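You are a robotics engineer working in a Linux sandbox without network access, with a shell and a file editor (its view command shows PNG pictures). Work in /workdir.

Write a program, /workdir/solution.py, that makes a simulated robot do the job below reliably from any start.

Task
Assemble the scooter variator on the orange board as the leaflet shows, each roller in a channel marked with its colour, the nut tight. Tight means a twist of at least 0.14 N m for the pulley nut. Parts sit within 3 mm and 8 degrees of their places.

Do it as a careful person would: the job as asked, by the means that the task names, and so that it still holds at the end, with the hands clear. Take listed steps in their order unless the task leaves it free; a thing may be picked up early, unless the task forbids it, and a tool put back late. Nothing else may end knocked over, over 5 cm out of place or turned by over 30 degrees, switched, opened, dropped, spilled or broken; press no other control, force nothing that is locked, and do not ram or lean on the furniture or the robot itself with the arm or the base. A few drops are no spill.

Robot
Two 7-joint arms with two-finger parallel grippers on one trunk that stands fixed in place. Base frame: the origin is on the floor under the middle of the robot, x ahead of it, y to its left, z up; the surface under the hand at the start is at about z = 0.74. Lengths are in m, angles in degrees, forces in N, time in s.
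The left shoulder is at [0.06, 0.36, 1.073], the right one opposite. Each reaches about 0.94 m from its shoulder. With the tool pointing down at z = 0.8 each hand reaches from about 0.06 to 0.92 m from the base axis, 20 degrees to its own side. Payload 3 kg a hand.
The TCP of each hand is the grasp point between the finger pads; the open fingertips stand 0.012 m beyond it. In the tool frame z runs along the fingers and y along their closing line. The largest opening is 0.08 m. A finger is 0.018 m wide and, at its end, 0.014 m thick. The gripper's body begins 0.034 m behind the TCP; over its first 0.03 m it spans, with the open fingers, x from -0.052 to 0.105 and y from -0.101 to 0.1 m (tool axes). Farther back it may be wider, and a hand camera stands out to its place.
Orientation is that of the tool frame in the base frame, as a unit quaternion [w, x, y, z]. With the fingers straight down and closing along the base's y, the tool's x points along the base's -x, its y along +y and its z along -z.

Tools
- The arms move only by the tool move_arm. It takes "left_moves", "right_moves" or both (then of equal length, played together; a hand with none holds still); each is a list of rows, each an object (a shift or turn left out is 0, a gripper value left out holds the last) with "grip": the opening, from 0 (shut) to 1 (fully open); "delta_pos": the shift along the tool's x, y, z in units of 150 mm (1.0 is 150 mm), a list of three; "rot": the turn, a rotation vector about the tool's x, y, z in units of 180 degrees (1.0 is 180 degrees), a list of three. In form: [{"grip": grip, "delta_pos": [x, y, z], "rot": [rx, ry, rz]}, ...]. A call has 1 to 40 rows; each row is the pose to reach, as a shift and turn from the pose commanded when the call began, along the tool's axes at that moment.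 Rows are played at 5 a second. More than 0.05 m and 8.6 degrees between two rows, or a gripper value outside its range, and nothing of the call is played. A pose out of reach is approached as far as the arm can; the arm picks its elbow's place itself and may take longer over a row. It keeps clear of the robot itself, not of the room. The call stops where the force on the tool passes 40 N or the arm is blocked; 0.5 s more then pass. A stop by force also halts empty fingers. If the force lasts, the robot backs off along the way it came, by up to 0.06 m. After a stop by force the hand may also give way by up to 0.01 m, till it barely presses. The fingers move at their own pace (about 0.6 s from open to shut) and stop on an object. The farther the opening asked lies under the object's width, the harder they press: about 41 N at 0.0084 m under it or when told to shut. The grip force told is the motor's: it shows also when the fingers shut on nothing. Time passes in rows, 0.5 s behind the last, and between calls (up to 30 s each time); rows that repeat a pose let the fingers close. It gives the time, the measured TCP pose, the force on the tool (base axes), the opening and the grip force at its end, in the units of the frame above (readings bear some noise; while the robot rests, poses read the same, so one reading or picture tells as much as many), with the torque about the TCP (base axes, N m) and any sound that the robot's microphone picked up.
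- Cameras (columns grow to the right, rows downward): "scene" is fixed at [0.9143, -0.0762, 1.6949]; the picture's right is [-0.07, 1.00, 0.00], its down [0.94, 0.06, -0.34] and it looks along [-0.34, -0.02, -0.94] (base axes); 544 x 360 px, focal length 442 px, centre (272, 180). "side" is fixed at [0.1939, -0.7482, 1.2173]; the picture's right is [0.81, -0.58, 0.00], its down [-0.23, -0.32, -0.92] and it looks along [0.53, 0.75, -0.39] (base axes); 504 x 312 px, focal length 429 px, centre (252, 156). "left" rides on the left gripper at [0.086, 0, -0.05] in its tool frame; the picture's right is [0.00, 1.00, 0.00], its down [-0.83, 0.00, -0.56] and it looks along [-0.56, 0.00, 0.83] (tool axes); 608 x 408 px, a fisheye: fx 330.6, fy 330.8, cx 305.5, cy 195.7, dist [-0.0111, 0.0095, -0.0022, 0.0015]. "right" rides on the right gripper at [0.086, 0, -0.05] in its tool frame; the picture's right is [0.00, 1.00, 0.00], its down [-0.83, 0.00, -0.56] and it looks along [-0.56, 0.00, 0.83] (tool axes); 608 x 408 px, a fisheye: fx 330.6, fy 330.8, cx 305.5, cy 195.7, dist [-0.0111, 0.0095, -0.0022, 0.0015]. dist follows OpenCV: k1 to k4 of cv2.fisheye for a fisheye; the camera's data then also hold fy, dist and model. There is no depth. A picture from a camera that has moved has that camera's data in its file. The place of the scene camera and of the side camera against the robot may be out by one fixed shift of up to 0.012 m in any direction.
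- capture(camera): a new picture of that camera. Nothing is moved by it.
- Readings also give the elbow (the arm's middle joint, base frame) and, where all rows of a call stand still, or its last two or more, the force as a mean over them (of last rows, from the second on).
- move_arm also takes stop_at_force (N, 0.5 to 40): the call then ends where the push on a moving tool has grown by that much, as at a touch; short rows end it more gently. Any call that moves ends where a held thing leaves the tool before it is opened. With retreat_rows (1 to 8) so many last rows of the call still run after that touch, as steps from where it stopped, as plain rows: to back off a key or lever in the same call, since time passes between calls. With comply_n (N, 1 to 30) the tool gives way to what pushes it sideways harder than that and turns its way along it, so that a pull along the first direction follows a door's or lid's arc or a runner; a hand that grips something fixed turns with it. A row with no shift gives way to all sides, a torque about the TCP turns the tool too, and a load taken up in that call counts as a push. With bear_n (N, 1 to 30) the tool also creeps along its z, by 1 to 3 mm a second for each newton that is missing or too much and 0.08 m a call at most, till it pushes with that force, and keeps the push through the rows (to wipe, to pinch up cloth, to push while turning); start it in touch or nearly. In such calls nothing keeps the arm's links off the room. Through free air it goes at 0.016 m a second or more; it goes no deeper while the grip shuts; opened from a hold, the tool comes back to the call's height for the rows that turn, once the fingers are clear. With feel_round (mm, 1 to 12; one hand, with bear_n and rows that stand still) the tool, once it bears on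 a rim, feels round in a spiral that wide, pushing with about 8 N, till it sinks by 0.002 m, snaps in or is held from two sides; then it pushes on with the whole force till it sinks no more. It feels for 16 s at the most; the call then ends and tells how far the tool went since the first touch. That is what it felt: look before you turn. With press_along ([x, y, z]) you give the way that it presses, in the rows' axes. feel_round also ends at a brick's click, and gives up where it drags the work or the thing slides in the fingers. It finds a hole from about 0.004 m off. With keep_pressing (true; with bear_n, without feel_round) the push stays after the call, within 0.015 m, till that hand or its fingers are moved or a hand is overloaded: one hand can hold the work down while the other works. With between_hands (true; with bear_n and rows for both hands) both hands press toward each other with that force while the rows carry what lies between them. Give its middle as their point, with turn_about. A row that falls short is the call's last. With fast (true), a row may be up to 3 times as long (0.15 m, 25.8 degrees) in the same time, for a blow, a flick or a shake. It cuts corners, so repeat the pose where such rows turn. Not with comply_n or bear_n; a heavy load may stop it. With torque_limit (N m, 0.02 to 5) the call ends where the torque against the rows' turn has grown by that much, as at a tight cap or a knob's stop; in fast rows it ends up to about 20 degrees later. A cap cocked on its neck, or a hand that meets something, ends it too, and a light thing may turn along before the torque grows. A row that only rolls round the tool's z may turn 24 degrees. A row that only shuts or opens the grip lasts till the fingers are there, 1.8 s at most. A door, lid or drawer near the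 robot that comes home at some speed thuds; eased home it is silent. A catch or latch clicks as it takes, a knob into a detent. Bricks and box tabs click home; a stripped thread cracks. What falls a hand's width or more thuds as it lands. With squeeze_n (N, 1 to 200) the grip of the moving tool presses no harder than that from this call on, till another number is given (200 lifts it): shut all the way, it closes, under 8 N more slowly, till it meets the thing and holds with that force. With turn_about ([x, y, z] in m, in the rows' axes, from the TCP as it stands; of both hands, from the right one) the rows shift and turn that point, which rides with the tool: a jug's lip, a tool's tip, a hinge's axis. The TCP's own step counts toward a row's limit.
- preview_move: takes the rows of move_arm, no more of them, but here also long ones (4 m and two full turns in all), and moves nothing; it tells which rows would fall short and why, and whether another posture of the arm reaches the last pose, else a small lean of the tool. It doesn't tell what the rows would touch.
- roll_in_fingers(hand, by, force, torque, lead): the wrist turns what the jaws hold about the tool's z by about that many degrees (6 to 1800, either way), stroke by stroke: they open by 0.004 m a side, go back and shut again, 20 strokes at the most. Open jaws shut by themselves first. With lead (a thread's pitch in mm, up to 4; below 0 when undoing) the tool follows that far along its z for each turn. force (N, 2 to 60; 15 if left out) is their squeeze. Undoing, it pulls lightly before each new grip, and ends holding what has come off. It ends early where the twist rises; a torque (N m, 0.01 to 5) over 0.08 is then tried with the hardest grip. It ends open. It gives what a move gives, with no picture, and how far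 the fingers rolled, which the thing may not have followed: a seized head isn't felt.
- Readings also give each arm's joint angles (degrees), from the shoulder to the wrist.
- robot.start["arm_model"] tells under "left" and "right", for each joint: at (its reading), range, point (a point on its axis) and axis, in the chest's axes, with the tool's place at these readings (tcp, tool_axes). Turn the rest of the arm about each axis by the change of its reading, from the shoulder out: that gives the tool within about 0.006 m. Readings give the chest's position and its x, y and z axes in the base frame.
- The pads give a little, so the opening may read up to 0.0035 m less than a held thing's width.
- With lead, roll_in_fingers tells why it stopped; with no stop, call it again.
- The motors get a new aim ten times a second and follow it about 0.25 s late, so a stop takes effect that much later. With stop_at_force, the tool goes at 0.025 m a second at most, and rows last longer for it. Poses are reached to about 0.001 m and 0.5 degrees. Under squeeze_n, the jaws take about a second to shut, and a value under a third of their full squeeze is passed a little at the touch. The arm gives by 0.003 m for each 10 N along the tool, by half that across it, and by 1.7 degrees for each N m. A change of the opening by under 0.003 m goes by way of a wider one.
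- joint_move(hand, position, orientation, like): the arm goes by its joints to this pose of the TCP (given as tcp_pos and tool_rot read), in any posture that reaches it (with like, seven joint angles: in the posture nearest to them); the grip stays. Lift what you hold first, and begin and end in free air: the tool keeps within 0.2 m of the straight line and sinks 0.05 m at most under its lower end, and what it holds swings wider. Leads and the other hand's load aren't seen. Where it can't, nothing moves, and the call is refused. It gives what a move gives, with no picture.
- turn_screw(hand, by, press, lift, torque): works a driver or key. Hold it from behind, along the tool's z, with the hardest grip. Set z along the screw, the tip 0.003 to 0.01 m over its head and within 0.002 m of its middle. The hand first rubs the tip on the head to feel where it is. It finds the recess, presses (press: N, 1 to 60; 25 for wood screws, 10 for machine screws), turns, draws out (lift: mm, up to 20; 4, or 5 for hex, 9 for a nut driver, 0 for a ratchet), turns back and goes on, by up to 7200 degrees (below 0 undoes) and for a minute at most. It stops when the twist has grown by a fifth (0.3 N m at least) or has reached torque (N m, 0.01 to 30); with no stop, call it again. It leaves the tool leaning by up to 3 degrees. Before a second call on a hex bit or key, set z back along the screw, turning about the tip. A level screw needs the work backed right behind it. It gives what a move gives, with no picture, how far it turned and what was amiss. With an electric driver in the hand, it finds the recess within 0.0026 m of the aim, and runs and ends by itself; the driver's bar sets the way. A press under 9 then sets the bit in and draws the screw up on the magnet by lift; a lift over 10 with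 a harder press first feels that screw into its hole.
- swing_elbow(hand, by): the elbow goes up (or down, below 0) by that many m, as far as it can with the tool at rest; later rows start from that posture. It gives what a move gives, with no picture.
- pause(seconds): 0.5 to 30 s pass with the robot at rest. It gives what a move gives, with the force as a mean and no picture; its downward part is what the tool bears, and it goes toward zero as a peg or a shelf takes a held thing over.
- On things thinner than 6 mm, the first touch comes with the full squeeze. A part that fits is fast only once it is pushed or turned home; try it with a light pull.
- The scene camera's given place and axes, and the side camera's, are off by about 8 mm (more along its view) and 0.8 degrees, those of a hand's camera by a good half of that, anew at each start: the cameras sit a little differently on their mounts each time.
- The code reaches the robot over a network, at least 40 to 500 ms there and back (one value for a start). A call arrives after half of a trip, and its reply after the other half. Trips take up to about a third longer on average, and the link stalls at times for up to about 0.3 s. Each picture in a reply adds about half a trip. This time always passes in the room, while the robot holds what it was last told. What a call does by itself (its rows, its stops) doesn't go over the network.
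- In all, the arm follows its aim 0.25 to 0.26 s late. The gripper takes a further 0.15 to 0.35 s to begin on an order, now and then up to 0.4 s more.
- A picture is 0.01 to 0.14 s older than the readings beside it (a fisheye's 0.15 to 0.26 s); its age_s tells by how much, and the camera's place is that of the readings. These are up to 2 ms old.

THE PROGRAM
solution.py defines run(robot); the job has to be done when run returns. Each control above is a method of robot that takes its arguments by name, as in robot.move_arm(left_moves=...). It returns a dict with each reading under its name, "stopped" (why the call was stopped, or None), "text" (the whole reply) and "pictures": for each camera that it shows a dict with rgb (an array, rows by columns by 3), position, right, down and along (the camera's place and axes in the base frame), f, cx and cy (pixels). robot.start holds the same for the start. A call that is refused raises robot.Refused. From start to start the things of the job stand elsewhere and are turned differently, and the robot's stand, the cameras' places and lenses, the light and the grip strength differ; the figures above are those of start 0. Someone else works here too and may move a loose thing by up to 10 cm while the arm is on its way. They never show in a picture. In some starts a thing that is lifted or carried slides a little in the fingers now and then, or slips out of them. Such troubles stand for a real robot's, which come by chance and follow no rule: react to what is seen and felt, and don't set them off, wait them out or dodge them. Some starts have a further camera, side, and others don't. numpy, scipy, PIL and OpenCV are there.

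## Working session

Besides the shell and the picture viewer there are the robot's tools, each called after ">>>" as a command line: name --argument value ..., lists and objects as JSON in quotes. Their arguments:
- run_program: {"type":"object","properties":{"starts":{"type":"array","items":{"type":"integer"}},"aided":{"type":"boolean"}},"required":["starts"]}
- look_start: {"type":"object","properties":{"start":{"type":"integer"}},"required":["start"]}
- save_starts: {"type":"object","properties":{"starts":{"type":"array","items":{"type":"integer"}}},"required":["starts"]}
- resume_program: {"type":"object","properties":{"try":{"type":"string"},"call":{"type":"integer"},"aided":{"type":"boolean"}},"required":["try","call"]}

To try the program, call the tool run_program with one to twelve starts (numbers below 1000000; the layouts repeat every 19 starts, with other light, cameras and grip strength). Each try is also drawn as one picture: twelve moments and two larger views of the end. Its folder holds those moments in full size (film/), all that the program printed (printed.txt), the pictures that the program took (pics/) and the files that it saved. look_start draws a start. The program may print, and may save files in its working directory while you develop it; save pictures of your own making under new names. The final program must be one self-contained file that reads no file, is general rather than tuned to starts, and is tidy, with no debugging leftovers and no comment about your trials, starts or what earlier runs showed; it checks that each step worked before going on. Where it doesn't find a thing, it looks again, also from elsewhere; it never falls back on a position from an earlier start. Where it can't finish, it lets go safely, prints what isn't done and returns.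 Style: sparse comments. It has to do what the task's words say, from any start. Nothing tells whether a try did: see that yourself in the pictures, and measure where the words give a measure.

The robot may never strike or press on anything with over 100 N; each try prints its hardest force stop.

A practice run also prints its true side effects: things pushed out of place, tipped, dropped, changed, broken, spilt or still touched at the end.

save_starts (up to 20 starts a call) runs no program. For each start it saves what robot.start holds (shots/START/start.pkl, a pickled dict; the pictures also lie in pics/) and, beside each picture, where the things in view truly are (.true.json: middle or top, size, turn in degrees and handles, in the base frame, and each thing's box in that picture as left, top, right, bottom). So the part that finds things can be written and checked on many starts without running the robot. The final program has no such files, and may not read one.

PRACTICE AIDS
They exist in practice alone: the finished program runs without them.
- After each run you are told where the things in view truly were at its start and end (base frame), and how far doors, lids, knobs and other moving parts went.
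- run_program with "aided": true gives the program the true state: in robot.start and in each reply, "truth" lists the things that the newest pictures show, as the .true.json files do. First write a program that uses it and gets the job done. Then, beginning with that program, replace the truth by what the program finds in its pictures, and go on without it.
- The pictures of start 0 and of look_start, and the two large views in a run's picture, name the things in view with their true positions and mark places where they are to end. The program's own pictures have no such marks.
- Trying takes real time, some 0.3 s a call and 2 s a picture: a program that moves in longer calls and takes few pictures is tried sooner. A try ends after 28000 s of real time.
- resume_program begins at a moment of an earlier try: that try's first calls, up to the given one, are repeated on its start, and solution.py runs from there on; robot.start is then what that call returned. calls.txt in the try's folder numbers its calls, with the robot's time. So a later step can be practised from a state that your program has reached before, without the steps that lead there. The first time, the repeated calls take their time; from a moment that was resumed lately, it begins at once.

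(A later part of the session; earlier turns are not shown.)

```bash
    def explained(self, place):
        clouds = [apply(part.pose, part.shape.sparse_cloud) for part in self.loose]
        return any(np.linalg.norm(cloud[:, :2] - place[:2], axis=1).min() < 7 * MM for cloud in clouds)

    def search(self, views, area, count):
        """Looks closely at whatever stands out in the area, till no part is missing."""
        self.loose = [part for part in self.loose if ((part.place[:2] < area[0]) | (part.place[:2] > area[1])).any()]
        places = spot(views, self.terrain(), area, count)
        places = sorted(places[:count // 2], key=lambda place: place[1] > 0) + places[count // 2:]
        if RAMP_PLATE in self.missing():
            places[:0] = find_discs(views, 58.5 * MM, BOARD_TOP + 3 * MM, 1, area)
        unclear = []
        for place in places:
            if self.missing() and not self.explained(place):
                close = self.close_views(place, views)
                kinds = [kind for kind in KINDS if kind is not RAMP_PLATE or kind in self.missing()]
                part, quality = recognise(place, close, self.bodies(), kinds) if close else (None, 0)
                if quality > CERTAIN:
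                    self.add(part)
                elif part:
                    unclear.append((quality, part, place, close))
        unclear = sorted(unclear, key=lambda item: -item[0])
        guesses = [(part, quality) for quality, part, _, _ in unclear]
        for _, _, place, close in unclear[:12]:
            if self.missing() and not self.explained(place):
                guesses.append(recognise(place, close, self.bodies(), self.missing(), tilted=True))
                if guesses[-1][1] > CERTAIN:
                    self.add(guesses[-1][0])
        for part, quality in sorted(guesses, key=lambda guess: -guess[1]):
            if quality > LIKELY and part.kind in self.missing() and not self.explained(part.place):
                self.add(part)

    def look_around(self, place, seats):
        """Finds out what has changed round the place."""
        if np.linalg.norm((place - self.pulley[:3, 3])[:2]) < 0.11 and seats[0].kind in self.missing():
            self.inspect(seats, place)
            if seats[0].kind not in self.missing():
                return
        middle = np.array([*place[:2], BOARD_TOP])
        views = self.glances(middle, 3, reach=0.27)
        if np.linalg.norm((middle - self.pulley[:3, 3])[:2]) < 0.2:
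            self.find_pulley_again()
        if views:
            self.search(views, nearby(middle, 0.14), 24)

    # ---- the seats

    def is_seated(self, seat, views):
        kind, pose, others = seat.kind, self.pulley @ seat.pose, self.bodies()
        starts = [pose @ frame(turn(Z, yaw)) for yaw in (range(0, 60, 10) if kind is PULLEY_NUT else [0])]
        fit = best_fit(kind.shape, starts, views, others, widths=(3, 2, 1.5), spread=np.array([MM] * 3 + [0.03] * 3))
        return (fit.quality > (0.56 if len(views) == 1 else 0.5) and fit.count > 18 * len(views)
                and distance(fit.pose, pose) < 2.2 * MM and has_colour(kind, fit.pose, views, others))

    def inspect(self, seats, place):
        """After a part has left the fingers over the pulley: sees whether it is in a seat, or lies on the pulley."""
        self.find_pulley_again()
        middle = apply(self.pulley, 0.07 * Z)
        views = self.glances(middle, 3, tilts=(15, 30))
        for seat in seats:
            if not seat.filled and seat.kind in self.missing() and views:
                seat.filled = self.is_seated(seat, views)
        kind, best = seats[0].kind, (None, LIKELY)
        spots = middle + level_shifts(0.05, 0.025)
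        spots = spots[np.linalg.norm(spots - middle, axis=1) < 0.06]
        for spot_ in spots[np.argsort(np.linalg.norm((spots - place)[:, :2], axis=1))]:
            if kind in self.missing() and views and best[1] < CERTAIN:
                heights = self.pulley[2, 3] + MM * np.array((76, 83, 90, 100) if self.steps[4][0].filled else (51, 58, 65, 72))
                found = [recognise(spot_, views, self.bodies(), [kind], tilted=tilted, heights=heights) for tilted in (False, True)]
                best = max(best, *found, key=lambda guess: guess[1])
        if best[0] and kind in self.missing():
            self.add(best[0])
E
git mv 2>/dev/null; rm dev/src/8_job.py; cat > dev/src/9_job.py <<'E'


# ---------------------------------------------------------------- the job

PITCH = 1.5 * MM


def squared(held, planned):
    """A part's pose in the tool's frame, once the closing fingers have centred it and turned it square."""
    closing = planned[1, :3]
    R = swing(held[:3, :3] @ closing, Y) @ held[:3, :3]
    return frame(R, (held[0, 3], planned[1, 3], held[2, 3]))


class Job(Bench):
    # ---- taking a part

    def plan(self, parts, seats, arms):
        """The best plan that takes one of the parts to a seat, or failing that, to a free spot."""
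        terrains = [(part, self.terrain(without=part)) for part in parts]
        plans = [seating_plan(arm, part, terrain, self.pulley, seats) for part, terrain in terrains for arm in arms if seats]
        if not any(plans):
            plans = [staging_plan(arm, part, terrain) for part, terrain in terrains for arm in arms]
        return min(filter(None, plans), key=lambda plan: plan.cost + distance(plan.arm.pose, plan.part.pose), default=None)

    def choose(self, seats):
        """A plan for the next part of this step, or for a neighbour that is in its way."""
        parts = [part for part in self.loose if part.kind is seats[0].kind]
        plan = self.plan(parts, seats, self.arms)
        neighbours = [(distance(part.pose, other.pose) - other.shape.radius, k)
                      for part in parts for k, other in enumerate(self.loose) if other not in parts]
        for apart, k in sorted(neighbours):
            if not plan and apart < 0.11:
                plan = self.plan([self.loose[k]], [], self.arms)
        if not plan:
            raise Trouble(f"there is no room to grip the {seats[0].kind.name}", parts[0].place)
        return plan

    def refit(self, part, views):
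        others = self.bodies(without=part)
        fit = refine(part.shape, part.pose, views, others)
        for tilted in (False, True):
            if fit.quality < CERTAIN:
                fit = max(fit, identify(part.kind, part.place, views, others, tilted), key=lambda f: f.evidence)
        latest = refine(part.shape, fit.pose, views[-1:], others, widths=(1.5,), spread=LOOSE / 100)
        if fit.quality < LIKELY or latest.count > 20 and latest.quality < 0.33:
            raise Trouble(f"the {part.kind.name} isn't where it was", part.place)
        part.pose = part.kind.tidy(part.kind.like(fit.pose, part.pose))

    def hover(self, plan, seats):
        """Looks at the part from the side and from over the grip, and plans anew till the two agree."""
        arm, part = plan.arm, plan.part
        over = shifted(part.pose @ plan.grip, 0.05 * Z)
        views = [self.glance(arm, part.place, [(over @ arm.mount)[:3, 3]], near=over)]
        for _ in range(3):
            expected = part.pose @ plan.grip
            self.travel(arm, shifted(expected, 0.045 * Z), plan.opening)
            views.append(arm.look())
            self.refit(part, views)
            plan = self.plan([part], seats if part.kind is seats[0].kind else [], [arm])
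            if not plan:
                break
            if distance(part.pose @ plan.grip, expected) < 0.015 and twist_between(part.pose @ plan.grip, expected) < 18:
                return plan
        raise Trouble(f"there is no room to grip the {part.kind.name}")

    def take(self, plan):
        arm, part = plan.arm, plan.part
        tool = part.pose @ plan.grip
        top = apply(part.pose, part.shape.sparse_cloud)[:, 2].max()
        above = shifted(tool, (top + 3 * MM - apply(tool, finger_cloud(round(plan.opening / MM)))[:, 2].min()) * Z)
        arm.go([shifted(tool, 0.045 * Z), above], gap=plan.opening)
        arm.align(above, within=(1, np.clip((plan.opening - plan.width) / MM / 8, 0.4, 1), 1.5))
        stopped = arm.slide((tool - arm.pose)[2, 3] * Z, step=3 * MM, stop_at_force=5)
        if stopped and distance(arm.pose, tool) > 2.5 * MM:
            arm.failures.append(tool)
            raise Trouble(f"the fingers met something beside the {part.kind.name}", part.place)
        if not stopped:
            arm.align(tool, within=(0.9, 1, 0.6))
        arm.grip(0)
        if abs(arm.gap - plan.width) > 6 * MM:
            arm.grip(plan.opening)
            arm.failures.append(tool)
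            raise Trouble(f"the fingers missed the {part.kind.name}", part.place)
        arm.load = Part(part.kind, squared(inverse(arm.pose) @ part.pose, inverse(plan.grip)))
        self.loose.remove(part)
        arm.go([shifted(arm.aim, 0.02 * Z)], step=0.01)

    # ---- putting it in place

    def check_load(self, arm, view):
        """Corrects the held part's pose by the view, and tells whether it has slid in the fingers."""
        load, others = arm.load, self.bodies()
        held = view.tool @ load.pose
        options = dict(axes=view.tool[:3, :3], spread=np.array([0.2 * MM, 0.03 * MM, MM, 0.002, 0.02, 0.002]))
        fit = refine(load.shape, held, [view], others, **options)
        if fit.quality < CERTAIN:
            slides = [view.tool @ frame(turn(Y, tilt), (x * MM, 0, z * MM) + load.pose[:3, 3]) @ frame(load.pose[:3, :3])
                      for x, z, tilt in product((-4, 0, 4), (-3, 0, 3, 6), (-20, -10, 0, 10, 20))]
            other = best_fit(load.shape, slides, [view], others, **dict(options, spread=options["spread"] * (5, 1, 2, 1, 4, 1)))
            if other.quality > max(fit.quality + 0.15, CERTAIN) and other.count > 0.7 * fit.count:
                fit = other
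        if fit.quality < LIKELY:
            return False
        load.pose = inverse(view.tool) @ load.kind.like(fit.pose, held) if distance(fit.pose, held) > 2 * MM else inverse(view.tool) @ fit.pose
        return distance(fit.pose, held) > 1.5 * MM or twist_between(view.tool @ load.pose, held) > 4

    def deliver(self, arm, seats):
        load, seat = arm.load, None
        centred = load.kind is not PULLEY_NUT or abs(load.place[0]) < 1.8 * MM
        if load.kind is seats[0].kind and centred and not arm.jammed:
            _, goal, seat = delivery(arm, load.kind, inverse(load.pose), arm.gap, self.pulley, seats, self.terrain())
        if seat:
            self.put(arm, seat, goal)
        else:
            self.stage(arm)

    def put(self, arm, seat, goal):
        kind = seat.kind

        def tool_at(height, outward=0.0, aside=0.0):
            """The tool's pose with the part so far over its seat, outward of it, and to the side, round the shaft."""
            pose = shifted(goal, height * Z + outward * unit(goal[:3, 3] * (1, 1, 0)))
            return self.pulley @ frame(turn(Z, np.degrees(aside / 0.045))) @ pose @ inverse(arm.load.pose)

        def height():
            return (arm.pose - tool_at(0))[:3, 3] @ self.pulley[:3, 2]

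        terrain = self.terrain()
        entry = next(h for h in np.arange(release_height(tool_at(0), arm.gap, terrain) + 3 * MM, 0.3, MM / 2)
                     if terrain.room(apply(tool_at(h) @ arm.load.pose, kind.shape.sparse_cloud), 3) > 2 * MM)
        inward = -1.5 * MM * (kind is SLIDE_GUIDE)
        for aside in np.array([0, 0, 0.7, -0.7, 1.4, -1.4]) * MM:
            self.travel(arm, tool_at(entry + 12 * MM))
            view = arm.look()
            slid = self.check_load(arm, view)
            if not self.refit_pulley(view):
                before = self.pulley
                self.find_pulley_again()
                if distance(before, self.pulley) > 4 * MM:
                    return
                self.travel(arm, tool_at(entry + 12 * MM))
            if slid:
                return
            arm.align(tool_at(entry, inward, aside), within=kind.within)
            if kind is PULLEY_NUT:
                return self.screw_on(arm, seat)
            up = self.pulley[:3, 2]
            release = release_height(tool_at(0), arm.gap, self.terrain())
            release += 4 * MM if kind is DRIVE_SLEEVE else -MM if release < MM else 0
            stages = [(3.5 * MM, inward), (3.5 * MM, 0.3 * MM)] if inward else []
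            path = [tool_at(*stage, aside) for stage in stages + [(release, 0.3 * MM * bool(inward))]]
            bias = (arm.aim - tool_at(entry, inward, aside))[:3, 3]
            arm.follow([shifted(pose, bias - up * (bias @ up)) for pose in path], step=2.5 * MM, stop_at_force=6)
            for size in (1, 1.4, 1.8, 2.2) * (kind in (DRIVE_SLEEVE, RAMP_PLATE, THICK_WASHER)):
                if height() > kind.drop:
                    self.coax(arm, size)
            if height() < kind.drop:
                if height() < release - 0.5 * MM:
                    arm.slide((release - height()) * up)
                break
            arm.go([tool_at(entry + 12 * MM)], step=0.01)
        else:
            arm.jammed = True
            raise Trouble(f"the {kind.name} jams over its seat")
        self.let_go(arm, up)
        self.confirm(arm, seat)

    def confirm(self, arm, seat):
        view = arm.look()
        self.refit_pulley(view)
        seat.filled = self.is_seated(seat, [view])
        if not seat.filled:
            raise Trouble(f"the {seat.kind.name} isn't seen in its seat", (self.pulley @ seat.pose)[:3, 3])

    def coax(self, arm, size):
        """Bears lightly on a part that has caught on an edge, and works it about on the shaft."""
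        held = inverse(self.pulley) @ arm.aim
        poses = [self.pulley @ frame(turn(Z, 1.2 * size * np.sin(a)), 0.6 * size * MM * np.sin([2 * a, 3 * a, 0])) @ held
                 for a in np.linspace(0, 2 * np.pi, 19)]
        arm.follow(poses, bear_n=4, press_along=(-held[2, :3]).tolist())

    def screw_on(self, arm, seat):
        up, home = self.pulley[:3, 2], seat.pose[2, 3]
        arm.slide(-0.014 * up, step=2 * MM, stop_at_force=4)
        nut = (inverse(self.pulley) @ arm.pose @ arm.load.pose)[:3, 3]
        if nut[2] > SHAFT_TOP + 3 * MM:
            raise Trouble("the nut doesn't sit on the shaft's tip")
        arm.load, height, tight = None, nut[2], False
        for _ in range(10):
            rolled, tight = arm.roll(720, np.clip((height - home) / 2, 0.2 * MM, PITCH) / MM)
            height = max(home, height - PITCH * rolled / 360)
            if tight:
                break
            R = swing(arm.aim[:3, 2], -up) @ arm.aim[:3, :3]
            arm.align(frame(R, apply(self.pulley, (height - 3.8 * MM + FINGERTIP) * Z)), within=0.7)
        self.let_go(arm, up)
        self.nut_tight = tight
        self.confirm(arm, seat)

    def let_go(self, arm, up=Z):
        arm.load, arm.jammed = None, False
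        arm.grip(arm.gap + SLACK + 1.5 * MM)
        arm.go([shifted(arm.aim, 0.015 * up)], step=0.008)
        arm.go([shifted(arm.aim, 0.035 * up)], gap=0.06)

    def stage(self, arm):
        """Puts the held part down on a free spot."""
        load, terrain = arm.load, self.terrain()
        spot_ = free_spot(terrain, arm.aim[:3, 3])
        _, goal = set_down(arm, load.kind, inverse(load.pose), arm.gap, spot_, terrain)
        tool = arm.twisted(spot_ + 0.05 * Z, 0) if goal is None else goal @ inverse(load.pose)
        tool = shifted(tool, -terrain.clearance(tool, arm.gap, 1, load) * Z * (goal is None))
        self.travel(arm, shifted(tool, 0.02 * Z))
        arm.align(shifted(tool, 0.008 * Z), within=1)
        arm.slide(-0.008 * Z, step=2 * MM, stop_at_force=4)
        self.loose.append(Part(load.kind, arm.pose @ load.pose))
        self.let_go(arm)

    # ---- the whole of it

    def back_off(self):
        for arm in self.arms:
            if arm.pose[2, 3] < TABLE + 0.15:
                arm.follow([shifted(arm.aim, 0.03 * Z)], step=0.01)

    def advance(self, seats, doubt):
        holder = next((arm for arm in self.arms if arm.load), None)
        if holder:
            self.deliver(holder, seats)
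        elif doubt is not None:
            self.look_around(doubt, seats)
        elif not any(part.kind is seats[0].kind for part in self.loose):
            self.surveys += 1
            if self.surveys > 5:
                raise Stuck(f"no {seats[0].kind.name} was found")
            self.survey(0.03 * (-1) ** self.surveys)
        else:
            self.take(self.hover(self.choose(seats), seats))

    def assemble(self):
        self.surveys = 0
        for shift in (0, 0.03, -0.03, 0.06):
            try:
                if not self.steps:
                    self.survey(shift)
            except Trouble as trouble:
                print(f"{trouble}; looking again")
                self.back_off()
        if not self.steps:
            raise Stuck("the pulley wasn't found")
        for step in self.steps:
            doubt = None
            for _ in range(14 + 8 * len(step)):
                seats = [seat for seat in step if not seat.filled]
                if not seats:
                    break
                try:
                    self.advance(seats, doubt)
                    doubt = None
                except Trouble as trouble:
                    print(f"{trouble}; trying again")
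                    doubt = trouble.place
                    self.back_off()
            else:
                raise Stuck(f"the {step[0].kind.name} couldn't be fitted")

    def finish(self):
        for arm in self.arms:
            try:
                if arm.load:
                    self.stage(arm)
            except Trouble:
                arm.slide(-0.3 * Z, stop_at_force=4)
                self.let_go(arm)
            self.park(arm)


class Stuck(Exception):
    """The job can't go on."""


def run(robot):
    job = Job(robot)
    try:
        job.assemble()
        print("the variator is assembled and the nut is tight")
    except Stuck as reason:
        undone = Counter(seat.kind.name for seat in job.seats if not seat.filled)
        print(f"not finished: {reason}; not fitted: {dict(undone) or 'all parts'}")
    job.finish()
E
sed -i 's/        self.load = None\n        self.failures/XX/; s/^        self.failures = \[\]/        self.jammed = False\n        self.failures = []/' dev/src/4_arm.py
sed -i 's/fit = find_pulley(views\[:len(SURVEY)\] if self.arms\[0\].calibrated == 2 else views)/fit = find_pulley(views)/' dev/src/8_bench.py
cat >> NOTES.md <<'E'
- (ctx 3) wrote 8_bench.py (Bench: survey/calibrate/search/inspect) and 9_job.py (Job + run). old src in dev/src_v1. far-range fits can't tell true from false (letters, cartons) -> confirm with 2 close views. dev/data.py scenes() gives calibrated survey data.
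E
```

```text
(no output)
```

```bash
cd /workdir && ls dev dev/src && wc -l dev/src/*
```

```text
dev:
base0.py
build.sh
cal007.pkl
data.py
hook.py
lib.py
m1.py
m2.py
m3.py
m4.py
m5.py
m6.py
meas.py
mk.py
mont.py
r1.pkl
r2.pkl
run1.py
run2.py
src
src_v1
t1.py
t10.py
t11.py
t12.py
t13.py
t2.py
t3.py
t4.py
t5.py
t6.py
t7.py
t8.py
t9.py

dev/src:
1_geometry.py
2_vision.py
3_room.py
4_arm.py
5_parts.py
6_finding.py
7_plans.py
8_bench.py
9_job.py
  293 dev/src/1_geometry.py
  303 dev/src/2_vision.py
   91 dev/src/3_room.py
  197 dev/src/4_arm.py
  119 dev/src/5_parts.py
  106 dev/src/6_finding.py
  135 dev/src/7_plans.py
  252 dev/src/8_bench.py
  291 dev/src/9_job.py
 1787 total
```

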